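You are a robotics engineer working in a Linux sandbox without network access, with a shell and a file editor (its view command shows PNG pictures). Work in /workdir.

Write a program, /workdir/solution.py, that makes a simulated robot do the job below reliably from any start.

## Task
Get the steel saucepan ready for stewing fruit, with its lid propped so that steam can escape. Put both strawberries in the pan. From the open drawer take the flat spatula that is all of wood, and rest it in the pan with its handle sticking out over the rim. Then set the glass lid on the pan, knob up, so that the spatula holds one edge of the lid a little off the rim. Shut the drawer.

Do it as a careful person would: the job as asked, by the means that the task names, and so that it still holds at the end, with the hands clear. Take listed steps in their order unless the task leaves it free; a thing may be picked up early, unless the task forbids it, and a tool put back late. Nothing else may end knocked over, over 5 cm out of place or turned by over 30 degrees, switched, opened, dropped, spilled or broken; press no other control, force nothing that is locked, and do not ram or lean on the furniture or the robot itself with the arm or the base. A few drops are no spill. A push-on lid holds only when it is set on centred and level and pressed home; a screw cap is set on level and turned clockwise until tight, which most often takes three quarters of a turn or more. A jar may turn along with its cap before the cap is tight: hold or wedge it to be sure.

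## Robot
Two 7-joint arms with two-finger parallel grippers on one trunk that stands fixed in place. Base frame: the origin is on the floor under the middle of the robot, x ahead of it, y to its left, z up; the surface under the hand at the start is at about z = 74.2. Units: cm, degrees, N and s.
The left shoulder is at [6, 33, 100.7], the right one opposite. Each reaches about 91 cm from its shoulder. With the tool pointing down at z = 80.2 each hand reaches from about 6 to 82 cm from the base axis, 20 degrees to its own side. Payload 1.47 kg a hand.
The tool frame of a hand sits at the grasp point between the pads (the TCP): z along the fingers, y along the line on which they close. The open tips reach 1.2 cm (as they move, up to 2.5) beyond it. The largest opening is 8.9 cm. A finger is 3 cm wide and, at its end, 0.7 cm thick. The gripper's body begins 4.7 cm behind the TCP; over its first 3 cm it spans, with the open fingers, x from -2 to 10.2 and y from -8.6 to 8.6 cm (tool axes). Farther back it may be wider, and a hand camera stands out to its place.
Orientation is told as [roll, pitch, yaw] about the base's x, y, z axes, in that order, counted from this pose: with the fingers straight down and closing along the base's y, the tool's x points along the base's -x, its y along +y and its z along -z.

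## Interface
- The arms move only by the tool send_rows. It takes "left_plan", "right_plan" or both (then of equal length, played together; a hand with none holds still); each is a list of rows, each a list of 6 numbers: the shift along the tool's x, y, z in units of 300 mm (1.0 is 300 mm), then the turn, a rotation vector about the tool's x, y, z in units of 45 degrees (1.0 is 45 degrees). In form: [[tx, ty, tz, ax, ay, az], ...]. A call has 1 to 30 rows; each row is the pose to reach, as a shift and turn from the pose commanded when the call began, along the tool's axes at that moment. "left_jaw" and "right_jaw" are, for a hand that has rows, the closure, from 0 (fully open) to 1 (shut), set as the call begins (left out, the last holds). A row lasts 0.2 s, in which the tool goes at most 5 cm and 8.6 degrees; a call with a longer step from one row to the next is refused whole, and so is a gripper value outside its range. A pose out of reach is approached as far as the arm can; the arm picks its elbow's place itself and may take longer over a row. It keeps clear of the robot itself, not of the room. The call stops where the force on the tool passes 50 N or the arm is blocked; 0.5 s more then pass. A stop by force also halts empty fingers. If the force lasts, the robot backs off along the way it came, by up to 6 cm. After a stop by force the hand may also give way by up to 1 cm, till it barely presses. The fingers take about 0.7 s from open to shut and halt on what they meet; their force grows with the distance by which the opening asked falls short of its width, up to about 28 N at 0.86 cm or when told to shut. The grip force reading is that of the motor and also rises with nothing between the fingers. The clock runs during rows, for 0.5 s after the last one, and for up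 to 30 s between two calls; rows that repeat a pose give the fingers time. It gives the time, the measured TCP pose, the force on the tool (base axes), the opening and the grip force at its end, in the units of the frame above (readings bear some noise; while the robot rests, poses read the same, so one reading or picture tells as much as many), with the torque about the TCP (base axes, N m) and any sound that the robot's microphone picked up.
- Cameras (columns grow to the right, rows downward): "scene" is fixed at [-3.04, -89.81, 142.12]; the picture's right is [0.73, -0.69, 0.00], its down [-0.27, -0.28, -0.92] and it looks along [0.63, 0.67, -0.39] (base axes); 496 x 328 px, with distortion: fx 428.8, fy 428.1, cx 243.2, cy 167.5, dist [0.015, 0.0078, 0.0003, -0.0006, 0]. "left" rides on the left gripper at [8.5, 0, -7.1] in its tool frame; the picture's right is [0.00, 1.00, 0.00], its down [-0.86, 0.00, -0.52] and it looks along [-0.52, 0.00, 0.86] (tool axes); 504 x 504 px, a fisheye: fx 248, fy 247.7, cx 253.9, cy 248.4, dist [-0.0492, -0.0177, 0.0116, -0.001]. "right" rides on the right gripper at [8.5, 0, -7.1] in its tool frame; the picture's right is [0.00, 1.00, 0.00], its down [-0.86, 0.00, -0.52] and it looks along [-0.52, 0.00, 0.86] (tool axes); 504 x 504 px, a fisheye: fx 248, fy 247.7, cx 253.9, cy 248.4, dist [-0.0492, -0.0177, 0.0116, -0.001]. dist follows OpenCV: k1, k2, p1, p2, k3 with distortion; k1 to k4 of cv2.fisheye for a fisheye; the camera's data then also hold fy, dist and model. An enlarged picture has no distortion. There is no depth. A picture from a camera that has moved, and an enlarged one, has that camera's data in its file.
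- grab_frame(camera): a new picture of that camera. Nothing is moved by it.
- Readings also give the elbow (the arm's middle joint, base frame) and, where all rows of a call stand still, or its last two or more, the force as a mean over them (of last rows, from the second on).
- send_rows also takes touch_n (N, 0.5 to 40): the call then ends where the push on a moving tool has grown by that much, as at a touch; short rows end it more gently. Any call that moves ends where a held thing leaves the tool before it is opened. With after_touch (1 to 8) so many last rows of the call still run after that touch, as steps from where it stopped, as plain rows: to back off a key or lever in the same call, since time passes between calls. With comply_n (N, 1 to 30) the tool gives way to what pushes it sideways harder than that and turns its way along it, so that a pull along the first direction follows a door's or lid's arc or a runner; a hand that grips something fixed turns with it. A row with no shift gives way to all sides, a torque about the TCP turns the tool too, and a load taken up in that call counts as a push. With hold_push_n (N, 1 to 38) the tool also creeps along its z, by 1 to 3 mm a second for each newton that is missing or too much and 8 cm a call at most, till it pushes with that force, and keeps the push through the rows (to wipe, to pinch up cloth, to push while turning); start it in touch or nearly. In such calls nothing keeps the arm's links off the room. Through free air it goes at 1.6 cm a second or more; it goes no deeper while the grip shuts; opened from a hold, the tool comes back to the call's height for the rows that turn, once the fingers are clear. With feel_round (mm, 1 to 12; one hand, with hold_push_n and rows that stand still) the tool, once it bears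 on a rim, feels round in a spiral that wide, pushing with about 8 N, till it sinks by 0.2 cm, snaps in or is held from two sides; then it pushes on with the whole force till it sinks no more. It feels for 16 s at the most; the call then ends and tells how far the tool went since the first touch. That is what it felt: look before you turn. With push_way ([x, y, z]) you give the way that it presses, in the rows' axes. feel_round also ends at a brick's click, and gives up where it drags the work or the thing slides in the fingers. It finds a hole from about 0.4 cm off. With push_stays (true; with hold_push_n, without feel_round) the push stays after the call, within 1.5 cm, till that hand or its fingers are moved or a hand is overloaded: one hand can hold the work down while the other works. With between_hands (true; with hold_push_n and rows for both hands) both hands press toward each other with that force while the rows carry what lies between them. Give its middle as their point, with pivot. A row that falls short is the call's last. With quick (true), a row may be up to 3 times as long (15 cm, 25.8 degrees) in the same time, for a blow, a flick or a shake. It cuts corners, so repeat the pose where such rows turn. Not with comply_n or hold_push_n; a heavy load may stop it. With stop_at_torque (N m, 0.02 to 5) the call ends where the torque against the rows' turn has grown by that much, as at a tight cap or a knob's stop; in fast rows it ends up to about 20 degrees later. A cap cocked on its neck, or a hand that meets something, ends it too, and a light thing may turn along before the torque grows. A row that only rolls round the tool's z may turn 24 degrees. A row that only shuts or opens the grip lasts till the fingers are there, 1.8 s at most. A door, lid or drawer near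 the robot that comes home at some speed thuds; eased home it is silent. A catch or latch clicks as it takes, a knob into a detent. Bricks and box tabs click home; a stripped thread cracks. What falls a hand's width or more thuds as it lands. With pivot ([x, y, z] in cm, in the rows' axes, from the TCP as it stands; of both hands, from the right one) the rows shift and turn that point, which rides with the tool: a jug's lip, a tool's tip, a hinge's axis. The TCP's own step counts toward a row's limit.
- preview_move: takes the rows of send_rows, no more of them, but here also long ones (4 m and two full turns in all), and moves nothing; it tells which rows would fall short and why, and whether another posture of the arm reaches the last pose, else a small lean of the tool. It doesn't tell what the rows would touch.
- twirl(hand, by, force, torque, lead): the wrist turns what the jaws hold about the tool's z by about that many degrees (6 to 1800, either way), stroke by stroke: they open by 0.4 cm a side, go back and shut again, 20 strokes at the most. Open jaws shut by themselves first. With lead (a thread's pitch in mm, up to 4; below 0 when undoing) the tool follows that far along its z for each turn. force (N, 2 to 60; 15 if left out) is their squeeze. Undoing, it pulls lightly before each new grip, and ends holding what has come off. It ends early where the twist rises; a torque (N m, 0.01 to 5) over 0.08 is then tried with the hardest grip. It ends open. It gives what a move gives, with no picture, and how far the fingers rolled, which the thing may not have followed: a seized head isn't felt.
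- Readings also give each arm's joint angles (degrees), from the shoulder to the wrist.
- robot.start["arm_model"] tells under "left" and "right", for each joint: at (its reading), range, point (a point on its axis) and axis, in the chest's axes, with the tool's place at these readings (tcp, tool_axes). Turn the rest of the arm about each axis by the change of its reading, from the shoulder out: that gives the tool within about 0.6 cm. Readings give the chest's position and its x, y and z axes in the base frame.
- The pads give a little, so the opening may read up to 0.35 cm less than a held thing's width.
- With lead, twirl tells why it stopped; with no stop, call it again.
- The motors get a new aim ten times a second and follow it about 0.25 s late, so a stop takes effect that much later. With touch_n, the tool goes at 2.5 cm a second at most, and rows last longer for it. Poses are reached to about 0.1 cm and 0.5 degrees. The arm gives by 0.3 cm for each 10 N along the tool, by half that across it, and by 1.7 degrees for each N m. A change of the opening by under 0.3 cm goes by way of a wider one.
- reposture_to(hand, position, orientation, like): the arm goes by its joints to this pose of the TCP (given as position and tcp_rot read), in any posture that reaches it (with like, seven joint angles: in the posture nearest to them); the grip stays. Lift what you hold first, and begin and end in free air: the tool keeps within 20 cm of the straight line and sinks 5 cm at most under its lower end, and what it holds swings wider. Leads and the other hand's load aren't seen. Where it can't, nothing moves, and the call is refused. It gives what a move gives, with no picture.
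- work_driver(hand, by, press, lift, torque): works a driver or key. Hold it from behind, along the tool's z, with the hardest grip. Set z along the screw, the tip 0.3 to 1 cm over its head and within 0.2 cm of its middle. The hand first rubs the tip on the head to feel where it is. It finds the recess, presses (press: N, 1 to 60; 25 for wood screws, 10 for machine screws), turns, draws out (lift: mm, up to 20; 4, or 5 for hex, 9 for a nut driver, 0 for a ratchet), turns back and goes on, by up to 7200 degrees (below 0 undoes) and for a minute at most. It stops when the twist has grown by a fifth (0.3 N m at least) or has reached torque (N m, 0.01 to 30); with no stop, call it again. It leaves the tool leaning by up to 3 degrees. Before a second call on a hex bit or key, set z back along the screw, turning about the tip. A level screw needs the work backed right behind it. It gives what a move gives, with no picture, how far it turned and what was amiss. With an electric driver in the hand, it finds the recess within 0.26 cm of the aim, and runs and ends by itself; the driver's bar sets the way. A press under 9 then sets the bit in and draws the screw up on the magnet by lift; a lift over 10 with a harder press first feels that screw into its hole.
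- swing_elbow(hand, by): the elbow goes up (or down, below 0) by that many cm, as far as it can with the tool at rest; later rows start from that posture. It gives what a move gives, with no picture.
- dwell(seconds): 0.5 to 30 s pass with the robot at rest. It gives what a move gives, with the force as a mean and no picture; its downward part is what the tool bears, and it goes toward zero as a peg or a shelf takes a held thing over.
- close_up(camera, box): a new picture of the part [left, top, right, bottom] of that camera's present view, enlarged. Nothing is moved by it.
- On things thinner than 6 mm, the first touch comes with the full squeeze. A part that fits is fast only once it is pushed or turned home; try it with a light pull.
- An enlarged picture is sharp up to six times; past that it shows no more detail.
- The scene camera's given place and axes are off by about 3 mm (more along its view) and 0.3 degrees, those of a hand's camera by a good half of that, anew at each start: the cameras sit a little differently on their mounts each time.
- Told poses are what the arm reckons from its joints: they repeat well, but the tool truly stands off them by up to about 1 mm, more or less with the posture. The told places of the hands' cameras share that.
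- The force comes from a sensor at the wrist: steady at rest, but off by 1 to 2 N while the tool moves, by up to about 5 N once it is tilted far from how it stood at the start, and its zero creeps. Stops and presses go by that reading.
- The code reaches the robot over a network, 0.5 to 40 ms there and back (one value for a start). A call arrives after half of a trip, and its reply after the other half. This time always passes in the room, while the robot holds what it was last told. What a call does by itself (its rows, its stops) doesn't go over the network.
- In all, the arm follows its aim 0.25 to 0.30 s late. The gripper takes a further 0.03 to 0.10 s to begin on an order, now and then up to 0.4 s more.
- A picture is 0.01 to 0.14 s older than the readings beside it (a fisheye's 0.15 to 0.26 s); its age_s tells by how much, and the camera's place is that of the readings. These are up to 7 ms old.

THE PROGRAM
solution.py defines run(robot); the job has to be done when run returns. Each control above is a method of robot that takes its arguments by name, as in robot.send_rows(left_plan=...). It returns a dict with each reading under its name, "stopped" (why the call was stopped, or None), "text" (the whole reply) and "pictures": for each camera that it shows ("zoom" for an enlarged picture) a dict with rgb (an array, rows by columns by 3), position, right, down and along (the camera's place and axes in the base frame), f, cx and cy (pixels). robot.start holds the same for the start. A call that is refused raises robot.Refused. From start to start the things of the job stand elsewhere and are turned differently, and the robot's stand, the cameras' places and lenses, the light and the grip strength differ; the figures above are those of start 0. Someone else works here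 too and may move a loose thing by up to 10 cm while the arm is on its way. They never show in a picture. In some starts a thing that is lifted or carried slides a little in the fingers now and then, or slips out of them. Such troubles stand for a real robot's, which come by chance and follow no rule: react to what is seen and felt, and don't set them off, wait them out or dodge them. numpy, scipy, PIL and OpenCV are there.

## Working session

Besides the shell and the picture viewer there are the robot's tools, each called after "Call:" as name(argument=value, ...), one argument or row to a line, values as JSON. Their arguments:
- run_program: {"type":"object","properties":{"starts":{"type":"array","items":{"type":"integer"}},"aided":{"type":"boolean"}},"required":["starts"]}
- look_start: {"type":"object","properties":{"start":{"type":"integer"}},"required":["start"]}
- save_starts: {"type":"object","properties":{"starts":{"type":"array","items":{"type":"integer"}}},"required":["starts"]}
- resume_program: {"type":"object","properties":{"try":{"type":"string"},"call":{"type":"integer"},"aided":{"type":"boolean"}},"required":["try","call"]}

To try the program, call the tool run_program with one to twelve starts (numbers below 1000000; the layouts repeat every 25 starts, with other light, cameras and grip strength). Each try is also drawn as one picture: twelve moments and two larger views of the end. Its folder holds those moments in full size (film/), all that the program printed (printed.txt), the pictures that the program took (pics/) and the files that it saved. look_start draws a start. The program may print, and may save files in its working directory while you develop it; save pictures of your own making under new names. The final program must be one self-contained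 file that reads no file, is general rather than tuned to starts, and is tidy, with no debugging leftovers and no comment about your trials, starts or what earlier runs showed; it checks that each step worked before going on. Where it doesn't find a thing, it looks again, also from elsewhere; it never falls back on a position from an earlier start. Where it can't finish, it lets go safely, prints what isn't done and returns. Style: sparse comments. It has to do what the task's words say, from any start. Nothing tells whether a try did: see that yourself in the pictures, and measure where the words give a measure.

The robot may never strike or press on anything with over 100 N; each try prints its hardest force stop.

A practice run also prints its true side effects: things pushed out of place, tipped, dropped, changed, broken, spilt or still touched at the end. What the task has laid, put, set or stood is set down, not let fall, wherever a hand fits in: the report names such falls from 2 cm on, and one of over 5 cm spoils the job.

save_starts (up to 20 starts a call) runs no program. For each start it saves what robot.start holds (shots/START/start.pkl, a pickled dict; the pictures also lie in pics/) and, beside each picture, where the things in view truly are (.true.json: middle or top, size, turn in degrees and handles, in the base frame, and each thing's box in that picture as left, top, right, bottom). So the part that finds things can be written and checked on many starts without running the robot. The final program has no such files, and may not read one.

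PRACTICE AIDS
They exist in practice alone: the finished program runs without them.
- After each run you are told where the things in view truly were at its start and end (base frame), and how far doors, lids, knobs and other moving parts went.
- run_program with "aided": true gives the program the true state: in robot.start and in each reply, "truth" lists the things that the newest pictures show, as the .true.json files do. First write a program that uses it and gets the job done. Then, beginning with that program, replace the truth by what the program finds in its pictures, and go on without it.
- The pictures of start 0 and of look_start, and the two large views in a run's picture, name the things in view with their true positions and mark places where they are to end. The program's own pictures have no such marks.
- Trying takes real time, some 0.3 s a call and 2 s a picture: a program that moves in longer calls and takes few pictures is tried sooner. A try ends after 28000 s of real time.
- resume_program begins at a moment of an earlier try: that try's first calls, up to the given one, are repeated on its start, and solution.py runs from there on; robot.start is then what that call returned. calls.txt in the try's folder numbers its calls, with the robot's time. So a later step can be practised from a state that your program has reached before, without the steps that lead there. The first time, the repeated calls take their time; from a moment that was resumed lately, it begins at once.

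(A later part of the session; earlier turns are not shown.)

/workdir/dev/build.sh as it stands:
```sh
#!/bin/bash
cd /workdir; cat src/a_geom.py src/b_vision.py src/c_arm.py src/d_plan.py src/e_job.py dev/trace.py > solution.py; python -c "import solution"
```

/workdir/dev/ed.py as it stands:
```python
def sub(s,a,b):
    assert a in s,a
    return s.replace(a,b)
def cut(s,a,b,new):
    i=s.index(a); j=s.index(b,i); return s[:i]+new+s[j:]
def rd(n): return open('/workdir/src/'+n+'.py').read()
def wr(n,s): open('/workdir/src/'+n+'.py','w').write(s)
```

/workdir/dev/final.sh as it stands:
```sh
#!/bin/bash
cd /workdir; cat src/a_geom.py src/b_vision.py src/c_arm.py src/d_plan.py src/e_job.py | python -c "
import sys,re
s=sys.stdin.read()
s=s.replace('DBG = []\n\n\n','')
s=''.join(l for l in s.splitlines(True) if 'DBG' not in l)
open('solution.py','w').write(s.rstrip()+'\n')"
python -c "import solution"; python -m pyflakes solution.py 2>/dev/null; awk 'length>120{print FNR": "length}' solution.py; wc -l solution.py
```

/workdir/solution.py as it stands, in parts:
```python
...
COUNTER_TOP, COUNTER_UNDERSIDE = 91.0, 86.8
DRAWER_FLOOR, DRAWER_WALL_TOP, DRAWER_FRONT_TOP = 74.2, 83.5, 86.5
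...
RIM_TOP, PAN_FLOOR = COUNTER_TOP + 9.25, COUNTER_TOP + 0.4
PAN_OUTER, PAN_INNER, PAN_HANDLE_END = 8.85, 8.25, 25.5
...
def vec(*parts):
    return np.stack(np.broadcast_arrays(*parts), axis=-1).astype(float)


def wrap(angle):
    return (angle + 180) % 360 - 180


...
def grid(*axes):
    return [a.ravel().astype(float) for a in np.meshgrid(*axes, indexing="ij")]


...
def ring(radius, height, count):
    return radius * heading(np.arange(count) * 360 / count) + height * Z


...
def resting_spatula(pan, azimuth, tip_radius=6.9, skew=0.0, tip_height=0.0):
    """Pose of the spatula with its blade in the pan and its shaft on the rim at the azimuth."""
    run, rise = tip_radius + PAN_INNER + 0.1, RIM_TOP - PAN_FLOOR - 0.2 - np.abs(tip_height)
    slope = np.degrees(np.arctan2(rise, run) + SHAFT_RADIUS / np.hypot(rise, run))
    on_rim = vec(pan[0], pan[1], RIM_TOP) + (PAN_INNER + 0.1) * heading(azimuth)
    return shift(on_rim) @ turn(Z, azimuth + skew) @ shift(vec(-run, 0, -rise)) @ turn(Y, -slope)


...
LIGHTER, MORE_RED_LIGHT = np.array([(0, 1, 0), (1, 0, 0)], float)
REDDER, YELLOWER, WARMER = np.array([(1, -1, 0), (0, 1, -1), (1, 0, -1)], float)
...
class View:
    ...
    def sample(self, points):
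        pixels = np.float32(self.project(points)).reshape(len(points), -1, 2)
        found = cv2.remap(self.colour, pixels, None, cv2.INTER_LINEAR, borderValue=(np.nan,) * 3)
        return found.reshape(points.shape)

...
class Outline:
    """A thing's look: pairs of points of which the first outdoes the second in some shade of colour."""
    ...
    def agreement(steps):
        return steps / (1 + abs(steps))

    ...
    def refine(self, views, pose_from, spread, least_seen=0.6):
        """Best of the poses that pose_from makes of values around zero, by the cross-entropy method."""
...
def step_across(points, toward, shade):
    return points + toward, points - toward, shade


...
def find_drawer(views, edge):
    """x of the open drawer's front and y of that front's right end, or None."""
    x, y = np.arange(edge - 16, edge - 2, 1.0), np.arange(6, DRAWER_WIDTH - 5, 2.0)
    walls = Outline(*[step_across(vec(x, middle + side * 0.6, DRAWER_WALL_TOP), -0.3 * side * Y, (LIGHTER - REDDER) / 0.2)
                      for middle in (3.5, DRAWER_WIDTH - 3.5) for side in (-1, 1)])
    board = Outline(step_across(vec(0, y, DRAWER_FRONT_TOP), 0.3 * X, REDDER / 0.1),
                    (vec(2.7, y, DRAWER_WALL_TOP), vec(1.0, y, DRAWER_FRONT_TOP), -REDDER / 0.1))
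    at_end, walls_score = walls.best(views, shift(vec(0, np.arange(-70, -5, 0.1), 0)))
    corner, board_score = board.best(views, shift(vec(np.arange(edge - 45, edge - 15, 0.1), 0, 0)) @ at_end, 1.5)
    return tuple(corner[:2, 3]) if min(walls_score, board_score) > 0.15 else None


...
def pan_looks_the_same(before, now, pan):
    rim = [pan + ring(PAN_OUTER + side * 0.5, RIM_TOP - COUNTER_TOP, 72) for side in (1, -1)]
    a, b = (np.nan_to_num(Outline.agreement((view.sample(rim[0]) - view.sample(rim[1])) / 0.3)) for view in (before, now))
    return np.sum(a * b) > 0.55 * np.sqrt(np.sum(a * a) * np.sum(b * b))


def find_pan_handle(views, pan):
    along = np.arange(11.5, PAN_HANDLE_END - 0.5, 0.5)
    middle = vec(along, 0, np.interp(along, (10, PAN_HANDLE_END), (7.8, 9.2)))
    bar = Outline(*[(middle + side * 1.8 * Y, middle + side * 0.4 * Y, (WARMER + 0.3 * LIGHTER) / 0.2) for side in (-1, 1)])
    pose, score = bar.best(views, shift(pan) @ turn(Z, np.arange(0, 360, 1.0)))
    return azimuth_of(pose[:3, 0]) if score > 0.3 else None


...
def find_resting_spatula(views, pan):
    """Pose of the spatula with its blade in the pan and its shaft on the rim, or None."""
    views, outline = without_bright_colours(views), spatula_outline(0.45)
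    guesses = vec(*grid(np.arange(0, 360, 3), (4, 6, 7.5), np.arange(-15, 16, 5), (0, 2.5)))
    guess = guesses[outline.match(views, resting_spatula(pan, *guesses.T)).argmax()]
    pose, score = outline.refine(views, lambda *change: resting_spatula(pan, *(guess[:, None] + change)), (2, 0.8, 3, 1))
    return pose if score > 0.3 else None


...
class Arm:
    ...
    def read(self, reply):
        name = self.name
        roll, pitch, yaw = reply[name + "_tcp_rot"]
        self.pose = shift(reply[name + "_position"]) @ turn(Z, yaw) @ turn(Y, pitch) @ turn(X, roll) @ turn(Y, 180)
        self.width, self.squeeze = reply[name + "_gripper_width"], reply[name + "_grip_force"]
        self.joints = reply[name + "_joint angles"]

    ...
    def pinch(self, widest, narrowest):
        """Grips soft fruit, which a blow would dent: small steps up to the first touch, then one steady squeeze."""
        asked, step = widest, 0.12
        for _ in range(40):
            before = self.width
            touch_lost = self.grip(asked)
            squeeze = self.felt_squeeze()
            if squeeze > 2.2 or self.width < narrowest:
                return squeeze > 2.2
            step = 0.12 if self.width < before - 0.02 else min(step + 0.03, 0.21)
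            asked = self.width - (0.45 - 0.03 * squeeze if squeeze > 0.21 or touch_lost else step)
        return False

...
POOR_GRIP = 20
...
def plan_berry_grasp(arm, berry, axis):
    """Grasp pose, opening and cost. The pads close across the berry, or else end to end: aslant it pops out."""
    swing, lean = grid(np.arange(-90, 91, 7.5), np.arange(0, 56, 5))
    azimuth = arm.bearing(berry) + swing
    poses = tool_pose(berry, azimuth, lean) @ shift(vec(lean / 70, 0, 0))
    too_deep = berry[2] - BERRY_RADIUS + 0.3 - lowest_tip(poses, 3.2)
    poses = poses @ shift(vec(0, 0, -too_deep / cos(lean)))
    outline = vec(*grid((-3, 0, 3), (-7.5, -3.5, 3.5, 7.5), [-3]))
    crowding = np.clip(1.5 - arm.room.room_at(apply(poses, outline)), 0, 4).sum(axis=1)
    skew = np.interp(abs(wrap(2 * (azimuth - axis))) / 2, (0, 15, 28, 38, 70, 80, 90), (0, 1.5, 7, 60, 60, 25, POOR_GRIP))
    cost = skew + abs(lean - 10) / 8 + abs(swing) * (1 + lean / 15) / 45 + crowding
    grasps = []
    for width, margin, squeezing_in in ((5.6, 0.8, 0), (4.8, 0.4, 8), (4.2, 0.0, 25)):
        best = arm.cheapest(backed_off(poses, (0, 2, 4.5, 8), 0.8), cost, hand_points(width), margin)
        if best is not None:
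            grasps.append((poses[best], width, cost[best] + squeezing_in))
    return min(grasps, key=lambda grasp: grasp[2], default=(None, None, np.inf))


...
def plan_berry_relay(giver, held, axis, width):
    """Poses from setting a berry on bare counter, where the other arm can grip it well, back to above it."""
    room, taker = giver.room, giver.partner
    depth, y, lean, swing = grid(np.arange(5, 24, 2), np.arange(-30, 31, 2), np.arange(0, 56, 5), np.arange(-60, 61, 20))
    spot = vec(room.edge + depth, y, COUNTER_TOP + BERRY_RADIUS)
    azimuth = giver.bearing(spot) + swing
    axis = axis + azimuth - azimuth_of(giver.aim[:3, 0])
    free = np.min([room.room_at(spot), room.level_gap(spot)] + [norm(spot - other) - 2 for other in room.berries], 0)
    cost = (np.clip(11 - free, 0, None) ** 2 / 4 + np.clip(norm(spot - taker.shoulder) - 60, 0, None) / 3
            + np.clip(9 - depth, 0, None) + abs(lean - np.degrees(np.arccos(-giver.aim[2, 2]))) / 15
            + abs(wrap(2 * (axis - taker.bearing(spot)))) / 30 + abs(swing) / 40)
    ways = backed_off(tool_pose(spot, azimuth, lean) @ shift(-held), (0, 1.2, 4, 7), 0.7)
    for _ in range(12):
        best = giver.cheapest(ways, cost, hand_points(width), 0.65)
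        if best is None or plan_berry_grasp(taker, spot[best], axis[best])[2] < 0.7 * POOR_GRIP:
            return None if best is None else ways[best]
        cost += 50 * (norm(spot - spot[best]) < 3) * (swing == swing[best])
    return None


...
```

```bash
cd /workdir; cat > /tmp/e.py <<'EOF'
exec(open('/workdir/dev/ed.py').read())
s=rd('c_arm')
s=sub(s,'''            if squeeze > 2.2 or self.width < narrowest:
                return squeeze > 2.2
''','''            if self.width < narrowest:
                break
            if min(squeeze, self.squeeze) > 2.2:
                return True
''')
wr('c_arm',s)
s=rd('b_vision')
s=sub(s,'''    walls = Outline(*[step_across(vec(x, middle + side * 0.6, DRAWER_WALL_TOP), -0.3 * side * Y, (LIGHTER - REDDER) / 0.2)
''','''    paler = (LIGHTER - REDDER) / 0.2
    walls = Outline(*[step_across(vec(x, middle + side * 0.6, DRAWER_WALL_TOP), -0.3 * side * Y, paler)
''')
s=sub(s,'''    rim = [pan + ring(PAN_OUTER + side * 0.5, RIM_TOP - COUNTER_TOP, 72) for side in (1, -1)]
    a, b = (np.nan_to_num(Outline.agreement((view.sample(rim[0]) - view.sample(rim[1])) / 0.3)) for view in (before, now))
''','''    outside, inside = (pan + ring(PAN_OUTER + side * 0.5, RIM_TOP - COUNTER_TOP, 72) for side in (1, -1))
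    a, b = (np.nan_to_num(Outline.agreement((view.sample(outside) - view.sample(inside)) / 0.3))
            for view in (before, now))
''')
s=sub(s,'''    bar = Outline(*[(middle + side * 1.8 * Y, middle + side * 0.4 * Y, (WARMER + 0.3 * LIGHTER) / 0.2) for side in (-1, 1)])
''','''    bar = Outline(*[(middle + side * 1.8 * Y, middle + side * 0.4 * Y, (WARMER + 0.3 * LIGHTER) / 0.2)
                    for side in (-1, 1)])
''')
s=sub(s,'''    pose, score = outline.refine(views, lambda *change: resting_spatula(pan, *(guess[:, None] + change)), (2, 0.8, 3, 1))
''','''    pose, score = outline.refine(views, lambda *change: resting_spatula(pan, *(guess[:, None] + change)),
                                 (2, 0.8, 3, 1))
''')
wr('b_vision',s)
s=rd('d_plan')
s=sub(s,'''    skew = np.interp(abs(wrap(2 * (azimuth - axis))) / 2, (0, 15, 28, 38, 70, 80, 90), (0, 1.5, 7, 60, 60, 25, POOR_GRIP))
''','''    skew = np.interp(abs(wrap(2 * (azimuth - axis))) / 2,
                     (0, 15, 28, 38, 70, 80, 90), (0, 1.5, 7, 60, 60, 25, POOR_GRIP))
''')
s=sub(s,'''    depth, y, lean, swing = grid(np.arange(5, 24, 2), np.arange(-30, 31, 2), np.arange(0, 56, 5), np.arange(-60, 61, 20))
''','''    depth, y, lean, swing = grid(np.arange(5, 24, 2), np.arange(-30, 31, 2),
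                                 np.arange(0, 56, 5), np.arange(-60, 61, 20))
''')
wr('d_plan',s)
EOF
python /tmp/e.py; dev/final.sh; cp solution.py /workdir/dev/final_candidate.py
```

```text
1680 solution.py
```

Call:
run_program(
  starts=[59,60,61,63,65,66,67,68,69,71,73,81],
)

```text
start 59: the program ran to its end; ended at 445 s after 341 calls; force stops 0; side effects: none; picture: runs/043_start59/film.png
truly, at the start (base frame, cm): strawberry middle [65.6, 11.5, 92.6], turned -71.0 degrees; saucepan middle [82.0, -0.9, 95.9], turned 86.0 degrees; strawberry middle [72.0, 34.7, 92.3], turned -158.0 degrees; wooden spatula middle [59.0, -22.0, 74.8], turned 0.0 degrees; centre top drawer middle [55.7, 4.3, 76.5], slid to 30.0 (shut 0.0, open 46.0); saucepan lid middle [78.5, -35.3, 93.9], turned 151.0 degrees
truly, at the end (base frame, cm): strawberry middle [83.6, -7.9, 92.6], turned -141.0 degrees; saucepan middle [82.0, -0.9, 95.9], turned 86.0 degrees; strawberry middle [87.2, -9.2, 92.8], turned 170.0 degrees; wooden spatula middle [79.0, -13.7, 99.0], turned 60.0 degrees; centre top drawer middle [85.7, 4.3, 76.5], slid to -0.0 (shut 0.0, open 46.0); saucepan lid middle [81.6, -8.8, 103.3], turned 171.0 degrees
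truly, parts that move: centre top drawer slides from 0 (shut) to 460 (open) mm: 300 at the start, -0 to 300 on the way, -0 at the end; portable cooktop heat dial turns from 210 (shut) to 0 (open) degrees: 210 at the start, 210 to 210 on the way, 210 at the end; kitchen scale tare button slides from 0 (shut) to 2 (open) mm: -0 at the start, -0 to -0 on the way, -0 at the end; blender speed dial turns from 0 (shut) to 120 (open) degrees: 0 at the start, 0 to 0 on the way, 0 at the end; middle drawer slides from 0 (shut) to 460 (open) mm: 0 at the start, 0 to 0 on the way, 0 at the end; pepper mill head turns from 0 (shut) to 360 (open) degrees: 0 at the start, 0 to 0 on the way, 0 at the end; wide top drawer slides from 0 (shut) to 460 (open) mm: 0 at the start, 0 to 0 on the way, 0 at the end; toaster cancel button slides from 0 (shut) to 2 (open) mm: -0 at the start, -0 to -0 on the way, -0 at the end
rest_spatula: the right hand lost what it held
Done.

start 60: the program ran to its end; ended at 343 s after 254 calls; force stops 0; side effects: none; picture: runs/043_start60/film.png
truly, at the start (base frame, cm): strawberry middle [69.6, 55.7, 92.6], turned 134.0 degrees; saucepan middle [67.5, 10.4, 95.9], turned -107.0 degrees; strawberry middle [59.6, 54.3, 92.3], turned -85.0 degrees; wooden spatula middle [49.0, -22.0, 74.8], turned 0.0 degrees; centre top drawer middle [45.7, 4.3, 76.5], slid to 30.0 (shut 0.0, open 46.0); saucepan lid middle [69.6, -29.2, 93.9], turned -73.0 degrees
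truly, at the end (base frame, cm): strawberry middle [73.6, 17.0, 92.6], turned 152.0 degrees; saucepan middle [67.5, 10.4, 95.9], turned -107.0 degrees; wooden spatula middle [67.5, 13.9, 99.0], turned 60.0 degrees; centre top drawer middle [75.7, 4.3, 76.5], slid to -0.0 (shut 0.0, open 46.0); saucepan lid middle [69.9, 18.4, 103.5], turned -38.0 degrees
truly, parts that move: centre top drawer slides from 0 (shut) to 460 (open) mm: 300 at the start, -0 to 300 on the way, -0 at the end; kitchen scale tare button slides from 0 (shut) to 2 (open) mm: -0 at the start, -0 to -0 on the way, -0 at the end; left top drawer slides from 0 (shut) to 460 (open) mm: 0 at the start, 0 to 0 on the way, 0 at the end; portable cooktop heat dial turns from 210 (shut) to 0 (open) degrees: 210 at the start, 210 to 210 on the way, 210 at the end; blender speed dial turns from 0 (shut) to 120 (open) degrees: 0 at the start, 0 to 0 on the way, 0 at the end; wide top drawer slides from 0 (shut) to 460 (open) mm: 0 at the start, 0 to 0 on the way, 0 at the end; toaster cancel button slides from 0 (shut) to 2 (open) mm: -0 at the start, -0 to -0 on the way, -0 at the end; middle drawer slides from 0 (shut) to 460 (open) mm: 0 at the start, 0 to 0 on the way, 0 at the end
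Done.

start 61: the program ran to its end; ended at 320 s after 253 calls; force stops 0; side effects: none; picture: runs/043_start61/film.png
truly, at the start (base frame, cm): strawberry middle [57.3, 36.9, 92.6], turned 61.0 degrees; saucepan middle [64.7, 4.1, 95.9], turned -163.0 degrees; strawberry middle [70.1, 47.6, 92.3], turned 18.0 degrees; wooden spatula middle [44.0, -22.0, 74.8], turned 0.0 degrees; centre top drawer middle [40.7, 4.3, 76.5], slid to 30.0 (shut 0.0, open 46.0); saucepan lid middle [56.9, -45.3, 93.9], turned 116.0 degrees
truly, at the end (base frame, cm): strawberry middle [72.6, 7.2, 92.6], turned -31.0 degrees; saucepan middle [64.7, 4.1, 95.9], turned -163.0 degrees; strawberry middle [75.0, 3.9, 92.8], turned -43.0 degrees; wooden spatula middle [69.0, 3.0, 99.1], turned 50.0 degrees; centre top drawer middle [70.7, 4.3, 76.5], slid to -0.0 (shut 0.0, open 46.0); saucepan lid middle [72.9, 6.5, 103.4], turned 160.0 degrees
truly, parts that move: centre top drawer slides from 0 (shut) to 460 (open) mm: 300 at the start, -0 to 300 on the way, -0 at the end; kitchen scale tare button slides from 0 (shut) to 2 (open) mm: -0 at the start, -0 to -0 on the way, -0 at the end; blender speed dial turns from 0 (shut) to 120 (open) degrees: 0 at the start, 0 to 0 on the way, 0 at the end; portable cooktop heat dial turns from 210 (shut) to 0 (open) degrees: 210 at the start, 210 to 210 on the way, 210 at the end; dial turns from 0 (shut) to 355 (open) degrees: 0 at the start, 0 to 0 on the way, 0 at the end; toaster cancel button slides from 0 (shut) to 2 (open) mm: -0 at the start, -0 to -0 on the way, -0 at the end; toaster browning dial turns from 0 (shut) to 250 (open) degrees: 100 at the start, 100 to 100 on the way, 100 at the end
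Done.

start 63: the program ran to its end; ended at 485 s after 367 calls; force stops 0; side effects: none; picture: runs/043_start63/film.png
truly, at the start (base frame, cm): strawberry middle [88.3, 9.3, 92.6], turned 127.0 degrees; saucepan middle [75.0, -12.6, 95.9], turned -165.0 degrees; strawberry middle [60.2, 43.9, 92.3], turned -82.0 degrees; wooden spatula middle [49.9, -30.3, 74.8], turned 5.0 degrees; centre top drawer middle [50.7, -0.7, 76.5], slid to 30.0 (shut 0.0, open 46.0); saucepan lid middle [68.0, -44.1, 93.9], turned -156.0 degrees
truly, at the end (base frame, cm): strawberry middle [84.6, -9.6, 92.6], turned 158.0 degrees; saucepan middle [75.1, -12.6, 95.9], turned -165.0 degrees; wooden spatula middle [78.3, -8.8, 99.0], turned -20.0 degrees; centre top drawer middle [80.7, -0.7, 76.5], slid to -0.0 (shut 0.0, open 46.0); saucepan lid middle [82.9, -10.5, 103.5], turned -134.0 degrees
truly, parts that move: centre top drawer slides from 0 (shut) to 460 (open) mm: 300 at the start, -0 to 300 on the way, -0 at the end; kitchen scale tare button slides from 0 (shut) to 2 (open) mm: -0 at the start, -0 to -0 on the way, -0 at the end; left top drawer slides from 0 (shut) to 460 (open) mm: 0 at the start, 0 to 0 on the way, 0 at the end; portable cooktop heat dial turns from 210 (shut) to 0 (open) degrees: 210 at the start, 210 to 210 on the way, 210 at the end; pepper mill head turns from 0 (shut) to 360 (open) degrees: 0 at the start, 0 to 0 on the way, 0 at the end; blender speed dial turns from 0 (shut) to 120 (open) degrees: 0 at the start, 0 to 0 on the way, 0 at the end; toaster cancel button slides from 0 (shut) to 2 (open) mm: -0 at the start, -0 to -0 on the way, -0 at the end; toaster browning dial turns from 0 (shut) to 250 (open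) degrees: 100 at the start, 100 to 100 on the way, 100 at the end
Done.

start 65: the program ran to its end; ended at 349 s after 256 calls; force stops 0; side effects: none; picture: runs/043_start65/film.png
truly, at the start (base frame, cm): strawberry middle [64.4, 59.8, 92.6], turned -118.0 degrees; saucepan middle [67.7, 21.1, 95.9], turned -79.0 degrees; strawberry middle [78.3, 47.3, 92.3], turned -152.0 degrees; wooden spatula middle [44.8, -21.3, 74.8], turned -174.0 degrees; centre top drawer middle [45.7, 9.3, 76.5], slid to 30.0 (shut 0.0, open 46.0); saucepan lid middle [68.5, -22.3, 93.9], turned -154.0 degrees
truly, at the end (base frame, cm): strawberry middle [64.5, 29.3, 93.1], turned 169.0 degrees; saucepan middle [67.7, 21.1, 95.9], turned -79.0 degrees; strawberry middle [68.6, 27.4, 92.8], turned 142.0 degrees; wooden spatula middle [62.5, 25.6, 99.1], turned 51.0 degrees; centre top drawer middle [75.7, 9.3, 76.5], slid to -0.0 (shut 0.0, open 46.0); saucepan lid middle [66.3, 29.7, 103.3], turned -118.0 degrees
truly, parts that move: centre top drawer slides from 0 (shut) to 460 (open) mm: 300 at the start, -0 to 300 on the way, -0 at the end; kitchen scale tare button slides from 0 (shut) to 2 (open) mm: -0 at the start, -0 to -0 on the way, -0 at the end; left top drawer slides from 0 (shut) to 460 (open) mm: 0 at the start, 0 to 0 on the way, 0 at the end; blender speed dial turns from 0 (shut) to 120 (open) degrees: 0 at the start, 0 to 0 on the way, 0 at the end; portable cooktop heat dial turns from 210 (shut) to 0 (open) degrees: 210 at the start, 210 to 210 on the way, 210 at the end; dial turns from 0 (shut) to 355 (open) degrees: 0 at the start, 0 to 0 on the way, 0 at the end; wide top drawer slides from 0 (shut) to 460 (open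) mm: 0 at the start, 0 to 0 on the way, 0 at the end; toaster browning dial turns from 0 (shut) to 250 (open) degrees: 100 at the start, 100 to 100 on the way, 100 at the end
Done.

start 66: the program ran to its end; ended at 356 s after 268 calls; force stops 0; side effects: none; picture: runs/043_start66/film.png
truly, at the start (base frame, cm): strawberry middle [70.9, 15.8, 92.6], turned 86.0 degrees; saucepan middle [80.8, -8.3, 95.9], turned -97.0 degrees; strawberry middle [74.2, 36.3, 92.3], turned 87.0 degrees; wooden spatula middle [59.8, -30.7, 74.8], turned -5.0 degrees; centre top drawer middle [50.7, -0.7, 76.5], slid to 30.0 (shut 0.0, open 46.0); saucepan lid middle [67.8, -47.8, 93.9], turned 95.0 degrees
truly, at the end (base frame, cm): saucepan middle [80.8, -8.3, 95.9], turned -97.0 degrees; strawberry middle [80.9, -0.3, 92.8], turned -8.0 degrees; wooden spatula middle [78.1, -3.8, 99.2], turned 50.0 degrees; centre top drawer middle [80.7, -0.7, 76.5], slid to -0.0 (shut 0.0, open 46.0); saucepan lid middle [81.8, 0.2, 103.4], turned 132.0 degrees
truly, parts that move: centre top drawer slides from 0 (shut) to 460 (open) mm: 300 at the start, -0 to 300.2 on the way, -0 at the end; portable cooktop heat dial turns from 210 (shut) to 0 (open) degrees: 210 at the start, 210 to 210 on the way, 210 at the end; blender speed dial turns from 0 (shut) to 120 (open) degrees: 0 at the start, 0 to 0 on the way, 0 at the end; kitchen scale tare button slides from 0 (shut) to 2 (open) mm: -0 at the start, -0 to -0 on the way, -0 at the end; toaster cancel button slides from 0 (shut) to 2 (open) mm: -0 at the start, -0 to -0 on the way, -0 at the end; toaster browning dial turns from 0 (shut) to 250 (open) degrees: 100 at the start, 100 to 100 on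 the way, 100 at the end
Done.

start 67: the program ran to its end; ended at 287 s after 211 calls; force stops 0; side effects: none; picture: runs/043_start67/film.png
truly, at the start (base frame, cm): strawberry middle [56.4, 12.3, 92.6], turned -171.0 degrees; saucepan middle [68.7, -10.7, 95.9], turned 23.0 degrees; strawberry middle [64.9, 43.0, 92.3], turned 34.0 degrees; wooden spatula middle [47.3, -24.1, 74.8], turned -10.0 degrees; centre top drawer middle [45.7, 4.3, 76.5], slid to 30.0 (shut 0.0, open 46.0); saucepan lid middle [70.5, -51.5, 93.9], turned 106.0 degrees
truly, at the end (base frame, cm): strawberry middle [62.9, -15.8, 92.6], turned 140.0 degrees; saucepan middle [68.7, -10.7, 95.9], turned 23.0 degrees; strawberry middle [59.6, -12.5, 92.8], turned -35.0 degrees; wooden spatula middle [56.7, -16.8, 99.1], turned 30.0 degrees; centre top drawer middle [75.7, 4.3, 76.5], slid to -0.0 (shut 0.0, open 46.0); saucepan lid middle [61.4, -13.7, 103.3], turned 138.0 degrees
truly, parts that move: centre top drawer slides from 0 (shut) to 460 (open) mm: 300 at the start, -0 to 300 on the way, -0 at the end; portable cooktop heat dial turns from 210 (shut) to 0 (open) degrees: 210 at the start, 210 to 210 on the way, 210 at the end; kitchen scale tare button slides from 0 (shut) to 2 (open) mm: -0 at the start, -0 to -0 on the way, -0 at the end; blender speed dial turns from 0 (shut) to 120 (open) degrees: 0 at the start, 0 to 0 on the way, 0 at the end; left top drawer slides from 0 (shut) to 460 (open) mm: 0 at the start, 0 to 0 on the way, 0 at the end; toaster browning dial turns from 0 (shut) to 250 (open) degrees: 100 at the start, 100 to 100 on the way, 100 at the end; toaster lever slides from 0 (shut) to 76 (open) mm: -0 at the start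, -0 to -0 on the way, -0 at the end; wide top drawer slides from 0 (shut) to 460 (open) mm: 0 at the start, 0 to 0 on the way, 0 at the end
Done.

start 68: the program ran to its end; ended at 499 s after 329 calls; force stops 0; side effects: none; picture: runs/043_start68/film.png
truly, at the start (base frame, cm): strawberry middle [63.1, 18.0, 92.6], turned -86.0 degrees; saucepan middle [66.0, -9.4, 95.9], turned 63.0 degrees; strawberry middle [83.6, 49.5, 92.3], turned -124.0 degrees; wooden spatula middle [43.0, -13.4, 74.8], turned -11.0 degrees; centre top drawer middle [45.7, 14.3, 76.5], slid to 30.0 (shut 0.0, open 46.0); saucepan lid middle [74.3, -52.6, 93.9], turned -145.0 degrees
truly, at the end (base frame, cm): strawberry middle [65.2, -21.6, 92.6], turned -50.0 degrees; saucepan middle [66.0, -9.4, 95.9], turned 63.0 degrees; strawberry middle [63.5, -18.6, 92.8], turned 148.0 degrees; wooden spatula middle [57.3, -18.4, 99.0], turned 18.0 degrees; centre top drawer middle [75.7, 14.3, 76.5], slid to -0.0 (shut 0.0, open 46.0); saucepan lid middle [62.3, -16.9, 103.4], turned -113.0 degrees
truly, parts that move: centre top drawer slides from 0 (shut) to 460 (open) mm: 300 at the start, -0 to 300 on the way, -0 at the end; portable cooktop heat dial turns from 210 (shut) to 0 (open) degrees: 210 at the start, 210 to 210 on the way, 210 at the end; toaster cancel button slides from 0 (shut) to 2 (open) mm: -0 at the start, -0 to -0 on the way, -0 at the end; kitchen scale tare button slides from 0 (shut) to 2 (open) mm: -0 at the start, -0 to -0 on the way, -0 at the end; blender speed dial turns from 0 (shut) to 120 (open) degrees: 0 at the start, 0 to 0 on the way, 0 at the end; dial turns from 0 (shut) to 355 (open) degrees: 0 at the start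, 0 to 0 on the way, 0 at the end; toaster browning dial turns from 0 (shut) to 250 (open) degrees: 100 at the start, 100 to 100 on the way, 100 at the end; wide top drawer slides from 0 (shut) to 460 (open) mm: 0 at the start, 0 to 0 on the way, 0 at the end
rest_spatula: no way out of the drawer
rest_spatula: the spatula could not be gripped
Done.

start 69: the program ran to its end; ended at 337 s after 256 calls; force stops 0; side effects: none; picture: runs/043_start69/film.png
truly, at the start (base frame, cm): strawberry middle [55.5, 39.5, 92.6], turned 104.0 degrees; saucepan middle [70.4, 2.8, 95.9], turned -88.0 degrees; strawberry middle [74.7, 45.8, 92.3], turned -65.0 degrees; wooden spatula middle [49.0, -12.0, 74.8], turned 0.0 degrees; centre top drawer middle [45.7, 14.3, 76.5], slid to 30.0 (shut 0.0, open 46.0); saucepan lid middle [67.3, -29.5, 93.9], turned 36.0 degrees
truly, at the end (base frame, cm): saucepan middle [70.4, 2.8, 95.9], turned -88.0 degrees; strawberry middle [71.8, 9.0, 93.0], turned -68.0 degrees; wooden spatula middle [65.7, 8.4, 99.0], turned 30.0 degrees; centre top drawer middle [75.7, 14.3, 76.5], slid to -0.0 (shut 0.0, open 46.0); saucepan lid middle [70.4, 11.5, 103.3], turned 67.0 degrees
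truly, parts that move: centre top drawer slides from 0 (shut) to 460 (open) mm: 300 at the start, -0 to 300 on the way, -0 at the end; kitchen scale tare button slides from 0 (shut) to 2 (open) mm: -0 at the start, -0 to -0 on the way, -0 at the end; portable cooktop heat dial turns from 210 (shut) to 0 (open) degrees: 210 at the start, 210 to 210 on the way, 210 at the end; blender speed dial turns from 0 (shut) to 120 (open) degrees: 0 at the start, 0 to 0 on the way, 0 at the end; dial turns from 0 (shut) to 355 (open) degrees: 0 at the start, 0 to 0 on the way, 0 at the end; wide top drawer slides from 0 (shut) to 460 (open) mm: 0 at the start, 0 to 0 on the way, 0 at the end; toaster cancel button slides from 0 (shut) to 2 (open) mm: -0 at the start, -0 to -0 on the way, -0 at the end; toaster browning dial turns from 0 (shut) to 250 (open) degrees: 100 at the start, 100 to 100 on the way, 100 at the end
Done.

start 71: the program ran to its end; ended at 540 s after 433 calls; force stops 0; side effects: none; picture: runs/043_start71/film.png
truly, at the start (base frame, cm): strawberry middle [85.6, 41.3, 92.6], turned -162.0 degrees; saucepan middle [71.4, -13.0, 95.9], turned 175.0 degrees; strawberry middle [82.5, 17.3, 92.3], turned -50.0 degrees; wooden spatula middle [50.0, -37.3, 74.8], turned 4.0 degrees; centre top drawer middle [50.7, -10.7, 76.5], slid to 30.0 (shut 0.0, open 46.0); saucepan lid middle [69.1, -43.8, 93.9], turned 130.0 degrees
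truly, at the end (base frame, cm): strawberry middle [85.1, -16.4, 92.8], turned 141.0 degrees; saucepan middle [71.4, -13.0, 95.9], turned 175.0 degrees; strawberry middle [81.4, -13.0, 92.8], turned 23.0 degrees; wooden spatula middle [76.5, -17.9, 99.2], turned 50.0 degrees; centre top drawer middle [80.7, -10.7, 76.5], slid to -0.0 (shut 0.0, open 46.0); saucepan lid middle [79.8, -13.8, 103.5], turned 157.0 degrees
truly, parts that move: centre top drawer slides from 0 (shut) to 460 (open) mm: 300 at the start, -0 to 300 on the way, -0 at the end; kitchen scale tare button slides from 0 (shut) to 2 (open) mm: -0 at the start, -0 to -0 on the way, -0 at the end; blender speed dial turns from 0 (shut) to 120 (open) degrees: 0 at the start, 0 to 0 on the way, 0 at the end; dial turns from 0 (shut) to 355 (open) degrees: 0 at the start, 0 to 0 on the way, 0 at the end; portable cooktop heat dial turns from 210 (shut) to 0 (open) degrees: 210 at the start, 210 to 210 on the way, 210 at the end; middle drawer slides from 0 (shut) to 460 (open) mm: 0 at the start, 0 to 0 on the way, 0 at the end; left top drawer slides from 0 (shut) to 460 (open) mm: 0 at the start, 0 to 0 on the way, 0 at the end; pepper mill head turns from 0 (shut) to 360 (open) degrees: 0 at the start, 0 to 0 on the way, 0 at the end
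rest_spatula: the right hand lost what it held
Done.

start 73: the program ran to its end; ended at 414 s after 300 calls; force stops 0; side effects: none; picture: runs/043_start73/film.png
truly, at the start (base frame, cm): strawberry middle [72.9, 41.9, 92.6], turned -24.0 degrees; saucepan middle [72.6, -2.8, 95.9], turned 87.0 degrees; strawberry middle [81.1, 48.9, 92.3], turned -57.0 degrees; wooden spatula middle [58.6, -34.6, 74.8], turned -173.0 degrees; centre top drawer middle [55.7, -5.7, 76.5], slid to 30.0 (shut 0.0, open 46.0); saucepan lid middle [80.6, -54.4, 93.9], turned -78.0 degrees
truly, at the end (base frame, cm): strawberry middle [74.8, -13.4, 92.6], turned -58.0 degrees; saucepan middle [72.6, -2.8, 95.9], turned 87.0 degrees; wooden spatula middle [68.2, -14.4, 99.0], turned 40.0 degrees; centre top drawer middle [85.7, -5.7, 76.5], slid to -0.0 (shut 0.0, open 46.0); saucepan lid middle [72.1, -10.9, 103.4], turned -44.0 degrees
truly, parts that move: centre top drawer slides from 0 (shut) to 460 (open) mm: 300 at the start, -0 to 300 on the way, -0 at the end; kitchen scale tare button slides from 0 (shut) to 2 (open) mm: -0 at the start, -0 to -0 on the way, -0 at the end; left top drawer slides from 0 (shut) to 460 (open) mm: 0 at the start, 0 to 0 on the way, 0 at the end; portable cooktop heat dial turns from 210 (shut) to 0 (open) degrees: 210 at the start, 210 to 210 on the way, 210 at the end; middle drawer slides from 0 (shut) to 460 (open) mm: 0 at the start, 0 to 0 on the way, 0 at the end; blender speed dial turns from 0 (shut) to 120 (open) degrees: 0 at the start, 0 to 0 on the way, 0 at the end; dial turns from 0 (shut) to 355 (open) degrees: 0 at the start, 0 to 0 on the way, 0 at the end; toaster lever slides from 0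 (shut) to 76 (open) mm: -0 at the start, -0 to -0 on the way, -0 at the end
Done.

start 81: the program ran to its end; ended at 463 s after 361 calls; force stops 0; side effects: none; picture: runs/043_start81/film.png
truly, at the start (base frame, cm): strawberry middle [68.9, 22.0, 92.6], turned 124.0 degrees; saucepan middle [69.6, 0.0, 95.9], turned 161.0 degrees; strawberry middle [80.8, 47.6, 92.3], turned 109.0 degrees; wooden spatula middle [49.0, -32.0, 74.8], turned 0.0 degrees; centre top drawer middle [45.7, -5.7, 76.5], slid to 30.0 (shut 0.0, open 46.0); saucepan lid middle [65.6, -37.8, 93.9], turned -118.0 degrees; whisk middle [49.0, 15.0, 76.9], turned 0.0 degrees
truly, at the end (base frame, cm): strawberry middle [80.0, -5.1, 93.4], turned 122.0 degrees; saucepan middle [69.6, -0.1, 95.9], turned 161.0 degrees; strawberry middle [79.4, 1.4, 92.8], turned 68.0 degrees; wooden spatula middle [72.4, -3.6, 99.0], turned 10.0 degrees; centre top drawer middle [75.7, -5.7, 76.5], slid to -0.0 (shut 0.0, open 46.0); saucepan lid middle [76.6, -2.9, 103.2], turned -91.0 degrees
truly, parts that move: centre top drawer slides from 0 (shut) to 460 (open) mm: 300 at the start, -0 to 300 on the way, -0 at the end; kitchen scale tare button slides from 0 (shut) to 2 (open) mm: -0 at the start, -0 to -0 on the way, -0 at the end; blender speed dial turns from 0 (shut) to 120 (open) degrees: 0 at the start, 0 to 0 on the way, 0 at the end; portable cooktop heat dial turns from 210 (shut) to 0 (open) degrees: 210 at the start, 210 to 210 on the way, 210 at the end; dial turns from 0 (shut) to 355 (open) degrees: 0 at the start, 0 to 0 on the way, 0 at the end; left top drawer slides from 0 (shut) to 460 (open) mm: 0 at the start, 0 to 0 on the way, 0 at the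 end; middle drawer slides from 0 (shut) to 460 (open) mm: 0 at the start, 0 to 0 on the way, 0 at the end
rest_spatula: the right hand lost what it held
rest_spatula: the right hand lost what it held
Done.
```

```bash
cd /workdir; ls runs/043_start68 runs/043_start68/film; ls runs/043_start68/pics | tail -6; cat > dev/ends.py <<'EOF'
import sys,glob,cv2,numpy as np
tiles=[]
for d in sorted(glob.glob('runs/'+sys.argv[1])):
    p=sorted(glob.glob(d+'/pics/*right.png'))[-1]
    im=cv2.imread(p)[30:330,102:402]; im=cv2.resize(im,(360,360))
    cv2.putText(im,d.split('start')[1],(5,22),0,0.8,(255,0,0),2); tiles.append(im)
while len(tiles)%4: tiles.append(np.zeros_like(tiles[0]))
cv2.imwrite('v/ends.png',np.vstack([np.hstack(tiles[i:i+4]) for i in range(0,len(tiles),4)]))
EOF
python dev/ends.py '043*'
```

```text
runs/043_start68:
calls.txt
film
film.png
pics
printed.txt
solution.py

runs/043_start68/film:
00_0s.png
01_26s.png
02_48s.png
03_70s.png
04_98s.png
05_123s.png
06_161s.png
07_203s.png
08_255s.png
09_320s.png
10_408s.png
11_499s.png
350_left.json
350_left.png
358_right.json
358_right.png
360_left.json
360_left.png
```

View /workdir/v/ends.png

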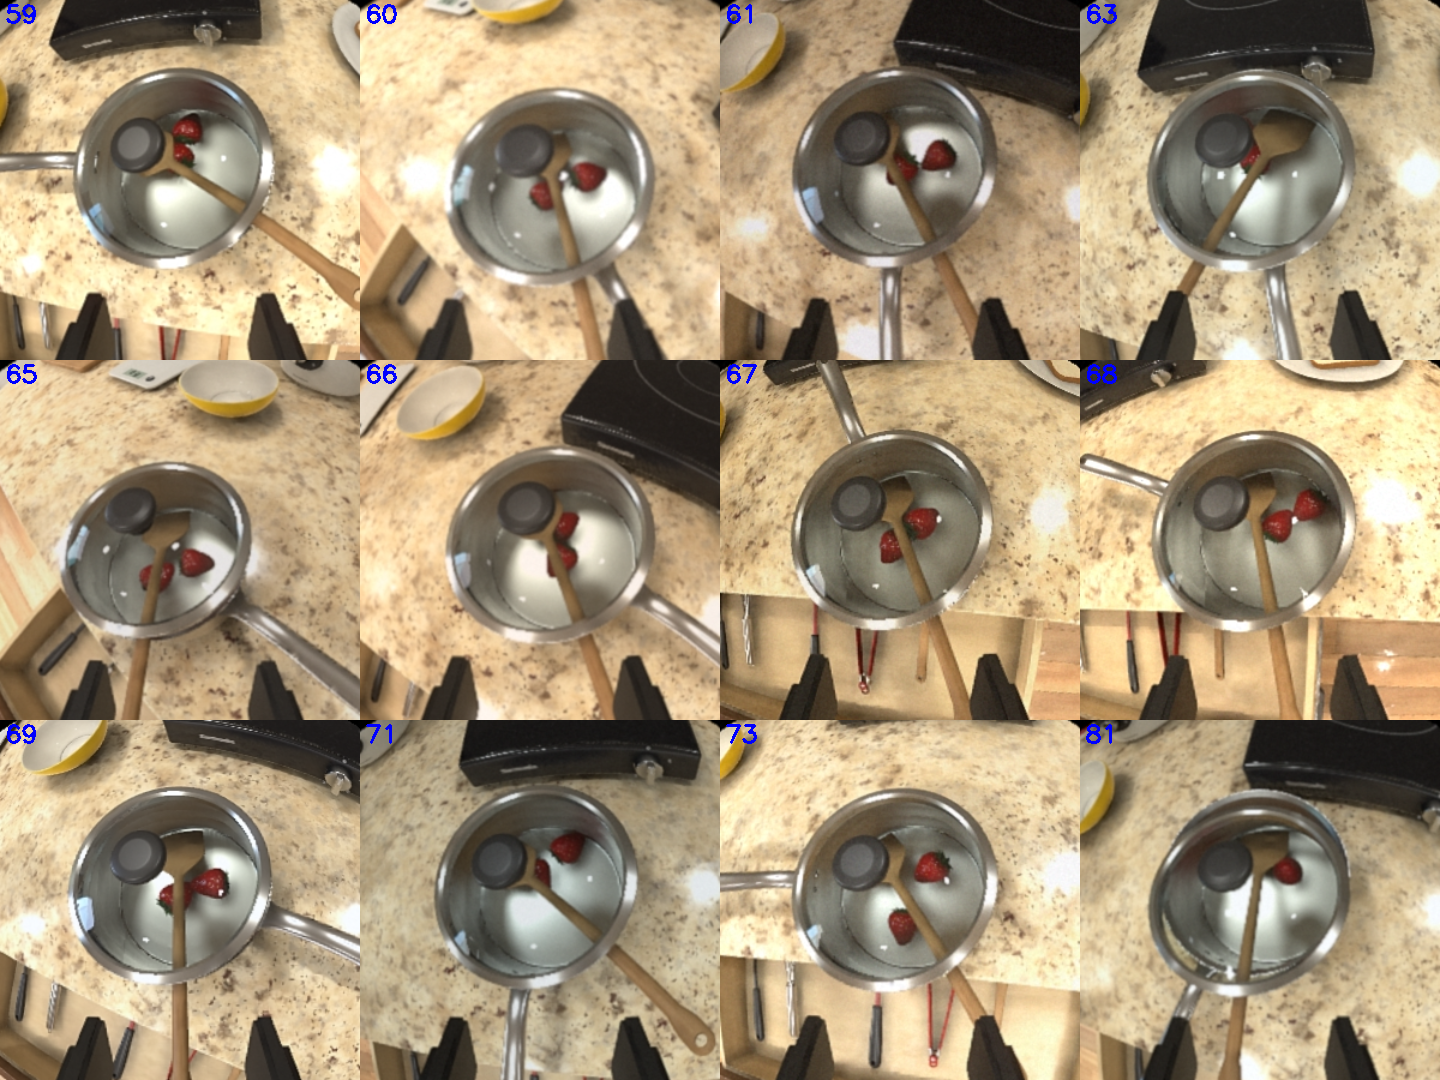

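```bash
cd /workdir; python - <<'EOF'
import glob,cv2,numpy as np
t=[]
for s,ks in ((81,(-1,-2,-3)),(63,(-1,-3)),(69,(-1,))):
    for k in ks:
        p=sorted(glob.glob('runs/043_start%d/pics/*left.png'%s))[k]
        im=cv2.resize(cv2.imread(p)[80:280,152:352],(480,480),interpolation=cv2.INTER_CUBIC)
        cv2.putText(im,p[9:],(5,22),0,0.6,(255,0,0),2); t.append(im)
cv2.imwrite('v/a.png',np.vstack([np.hstack(t[:3]),np.hstack(t[3:])]))
EOF
dev/build.sh
```

```text
(no output)
```

View /workdir/v/a.png

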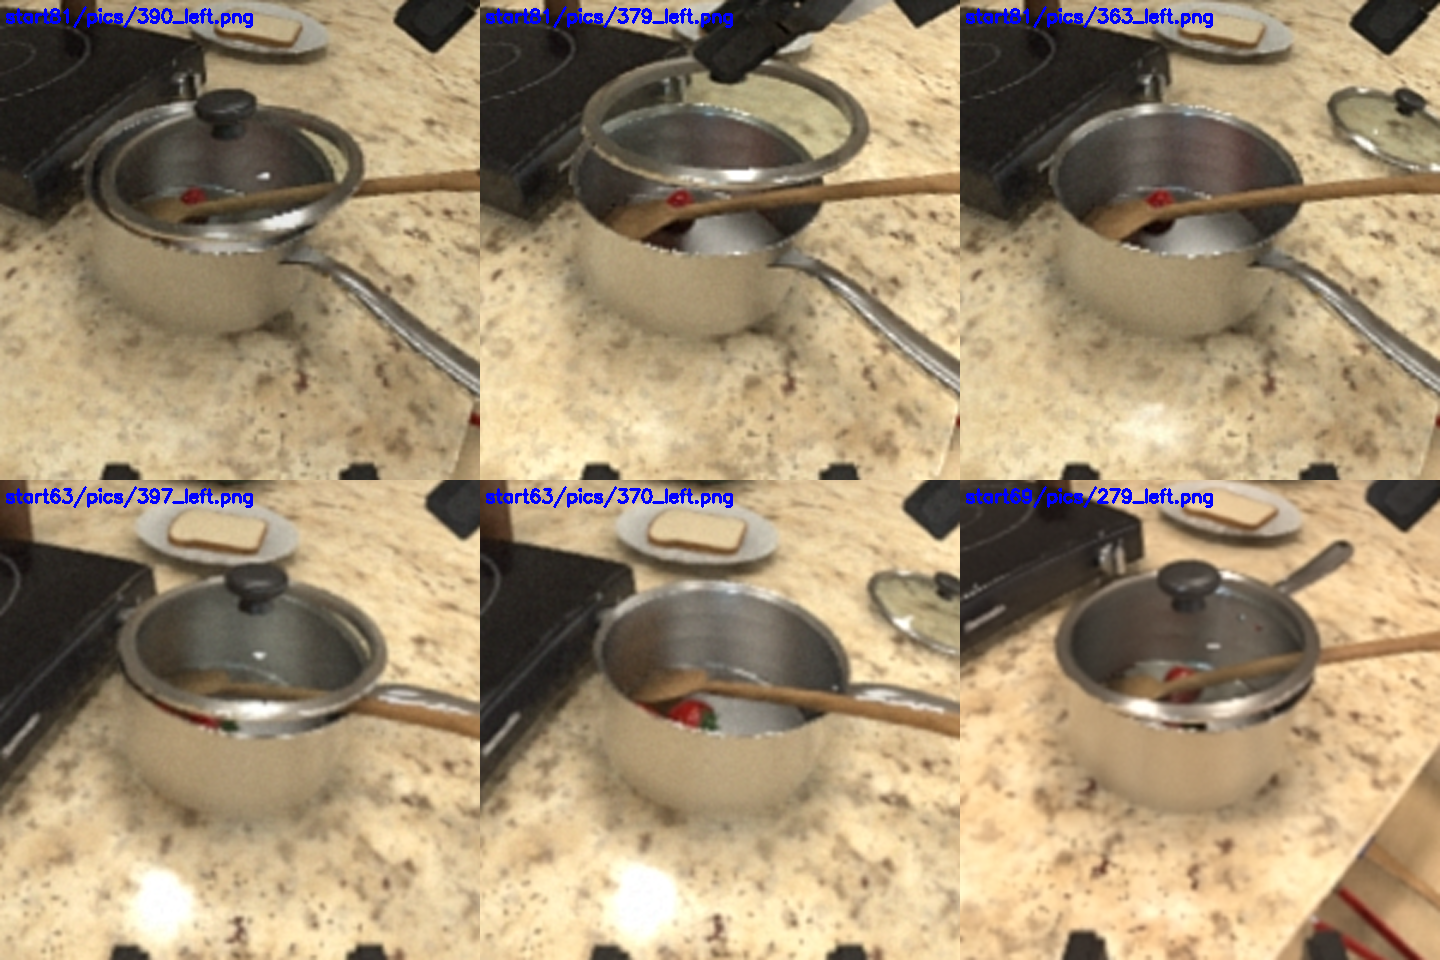

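Call:
run_program(
  starts=[68,81],
  aided=true,
)

```text
start 68: the program ran to its end; ended at 594 s after 371 calls; force stops 0; side effects: none; picture: runs/044_start68/film.png
truly, at the start (base frame, cm): strawberry middle [63.1, 18.0, 92.6], turned -86.0 degrees; saucepan middle [66.0, -9.4, 95.9], turned 63.0 degrees; strawberry middle [83.6, 49.5, 92.3], turned -124.0 degrees; wooden spatula middle [43.0, -13.4, 74.8], turned -11.0 degrees; centre top drawer middle [45.7, 14.3, 76.5], slid to 30.0 (shut 0.0, open 46.0); saucepan lid middle [74.3, -52.6, 93.9], turned -145.0 degrees
truly, at the end (base frame, cm): strawberry middle [64.3, -21.7, 92.6], turned -84.0 degrees; saucepan middle [66.0, -9.4, 95.9], turned 63.0 degrees; strawberry middle [63.1, -18.5, 92.8], turned 152.0 degrees; wooden spatula middle [57.4, -18.5, 99.0], turned 19.0 degrees; centre top drawer middle [75.7, 14.3, 76.5], slid to -0.0 (shut 0.0, open 46.0); saucepan lid middle [62.3, -16.9, 103.4], turned -113.0 degrees
truly, parts that move: centre top drawer slides from 0 (shut) to 460 (open) mm: 300 at the start, -0 to 300 on the way, -0 at the end; portable cooktop heat dial turns from 210 (shut) to 0 (open) degrees: 210 at the start, 210 to 210 on the way, 210 at the end; toaster cancel button slides from 0 (shut) to 2 (open) mm: -0 at the start, -0 to -0 on the way, -0 at the end; kitchen scale tare button slides from 0 (shut) to 2 (open) mm: -0 at the start, -0 to -0 on the way, -0 at the end; blender speed dial turns from 0 (shut) to 120 (open) degrees: 0 at the start, 0 to 0 on the way, 0 at the end; dial turns from 0 (shut) to 355 (open) degrees: 0 at the start, 0 to 0 on the way, 0 at the end; toaster browning dial turns from 0 (shut) to 250 (open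) degrees: 100 at the start, 100 to 100 on the way, 100 at the end; wide top drawer slides from 0 (shut) to 460 (open) mm: 0 at the start, 0 to 0 on the way, 0 at the end
rest_spatula: the spatula could not be gripped
rest_spatula: the spatula could not be gripped
Done.

start 81: the program ran to its end; ended at 572 s after 465 calls; force stops 0; side effects: none; picture: runs/044_start81/film.png
truly, at the start (base frame, cm): strawberry middle [68.9, 22.0, 92.6], turned 124.0 degrees; saucepan middle [69.6, 0.0, 95.9], turned 161.0 degrees; strawberry middle [80.8, 47.6, 92.3], turned 109.0 degrees; wooden spatula middle [49.0, -32.0, 74.8], turned 0.0 degrees; centre top drawer middle [45.7, -5.7, 76.5], slid to 30.0 (shut 0.0, open 46.0); saucepan lid middle [65.6, -37.8, 93.9], turned -118.0 degrees; whisk middle [49.0, 15.0, 76.9], turned 0.0 degrees
truly, at the end (base frame, cm): strawberry middle [82.1, -6.7, 93.1], turned 136.0 degrees; saucepan middle [69.6, 0.0, 95.9], turned 161.0 degrees; strawberry middle [77.4, -2.6, 92.8], turned 29.0 degrees; wooden spatula middle [72.7, -4.5, 99.0], turned 20.0 degrees; centre top drawer middle [75.7, -5.7, 76.5], slid to -0.0 (shut 0.0, open 46.0); saucepan lid middle [77.1, -2.8, 103.5], turned -91.0 degrees
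truly, parts that move: centre top drawer slides from 0 (shut) to 460 (open) mm: 300 at the start, -0 to 300 on the way, -0 at the end; kitchen scale tare button slides from 0 (shut) to 2 (open) mm: -0 at the start, -0 to -0 on the way, -0 at the end; blender speed dial turns from 0 (shut) to 120 (open) degrees: 0 at the start, 0 to 0 on the way, 0 at the end; portable cooktop heat dial turns from 210 (shut) to 0 (open) degrees: 210 at the start, 210 to 210 on the way, 210 at the end; dial turns from 0 (shut) to 355 (open) degrees: 0 at the start, 0 to 0 on the way, 0 at the end; left top drawer slides from 0 (shut) to 460 (open) mm: 0 at the start, 0 to 0 on the way, 0 at the end; middle drawer slides from 0 (shut) to 460 (open) mm: 0 at the start, 0 to 0 on the way, 0 at the end
rest_spatula: the right hand lost what it held
rest_spatula: the right hand lost what it held
rest_spatula: the right hand lost what it held
Done.
```

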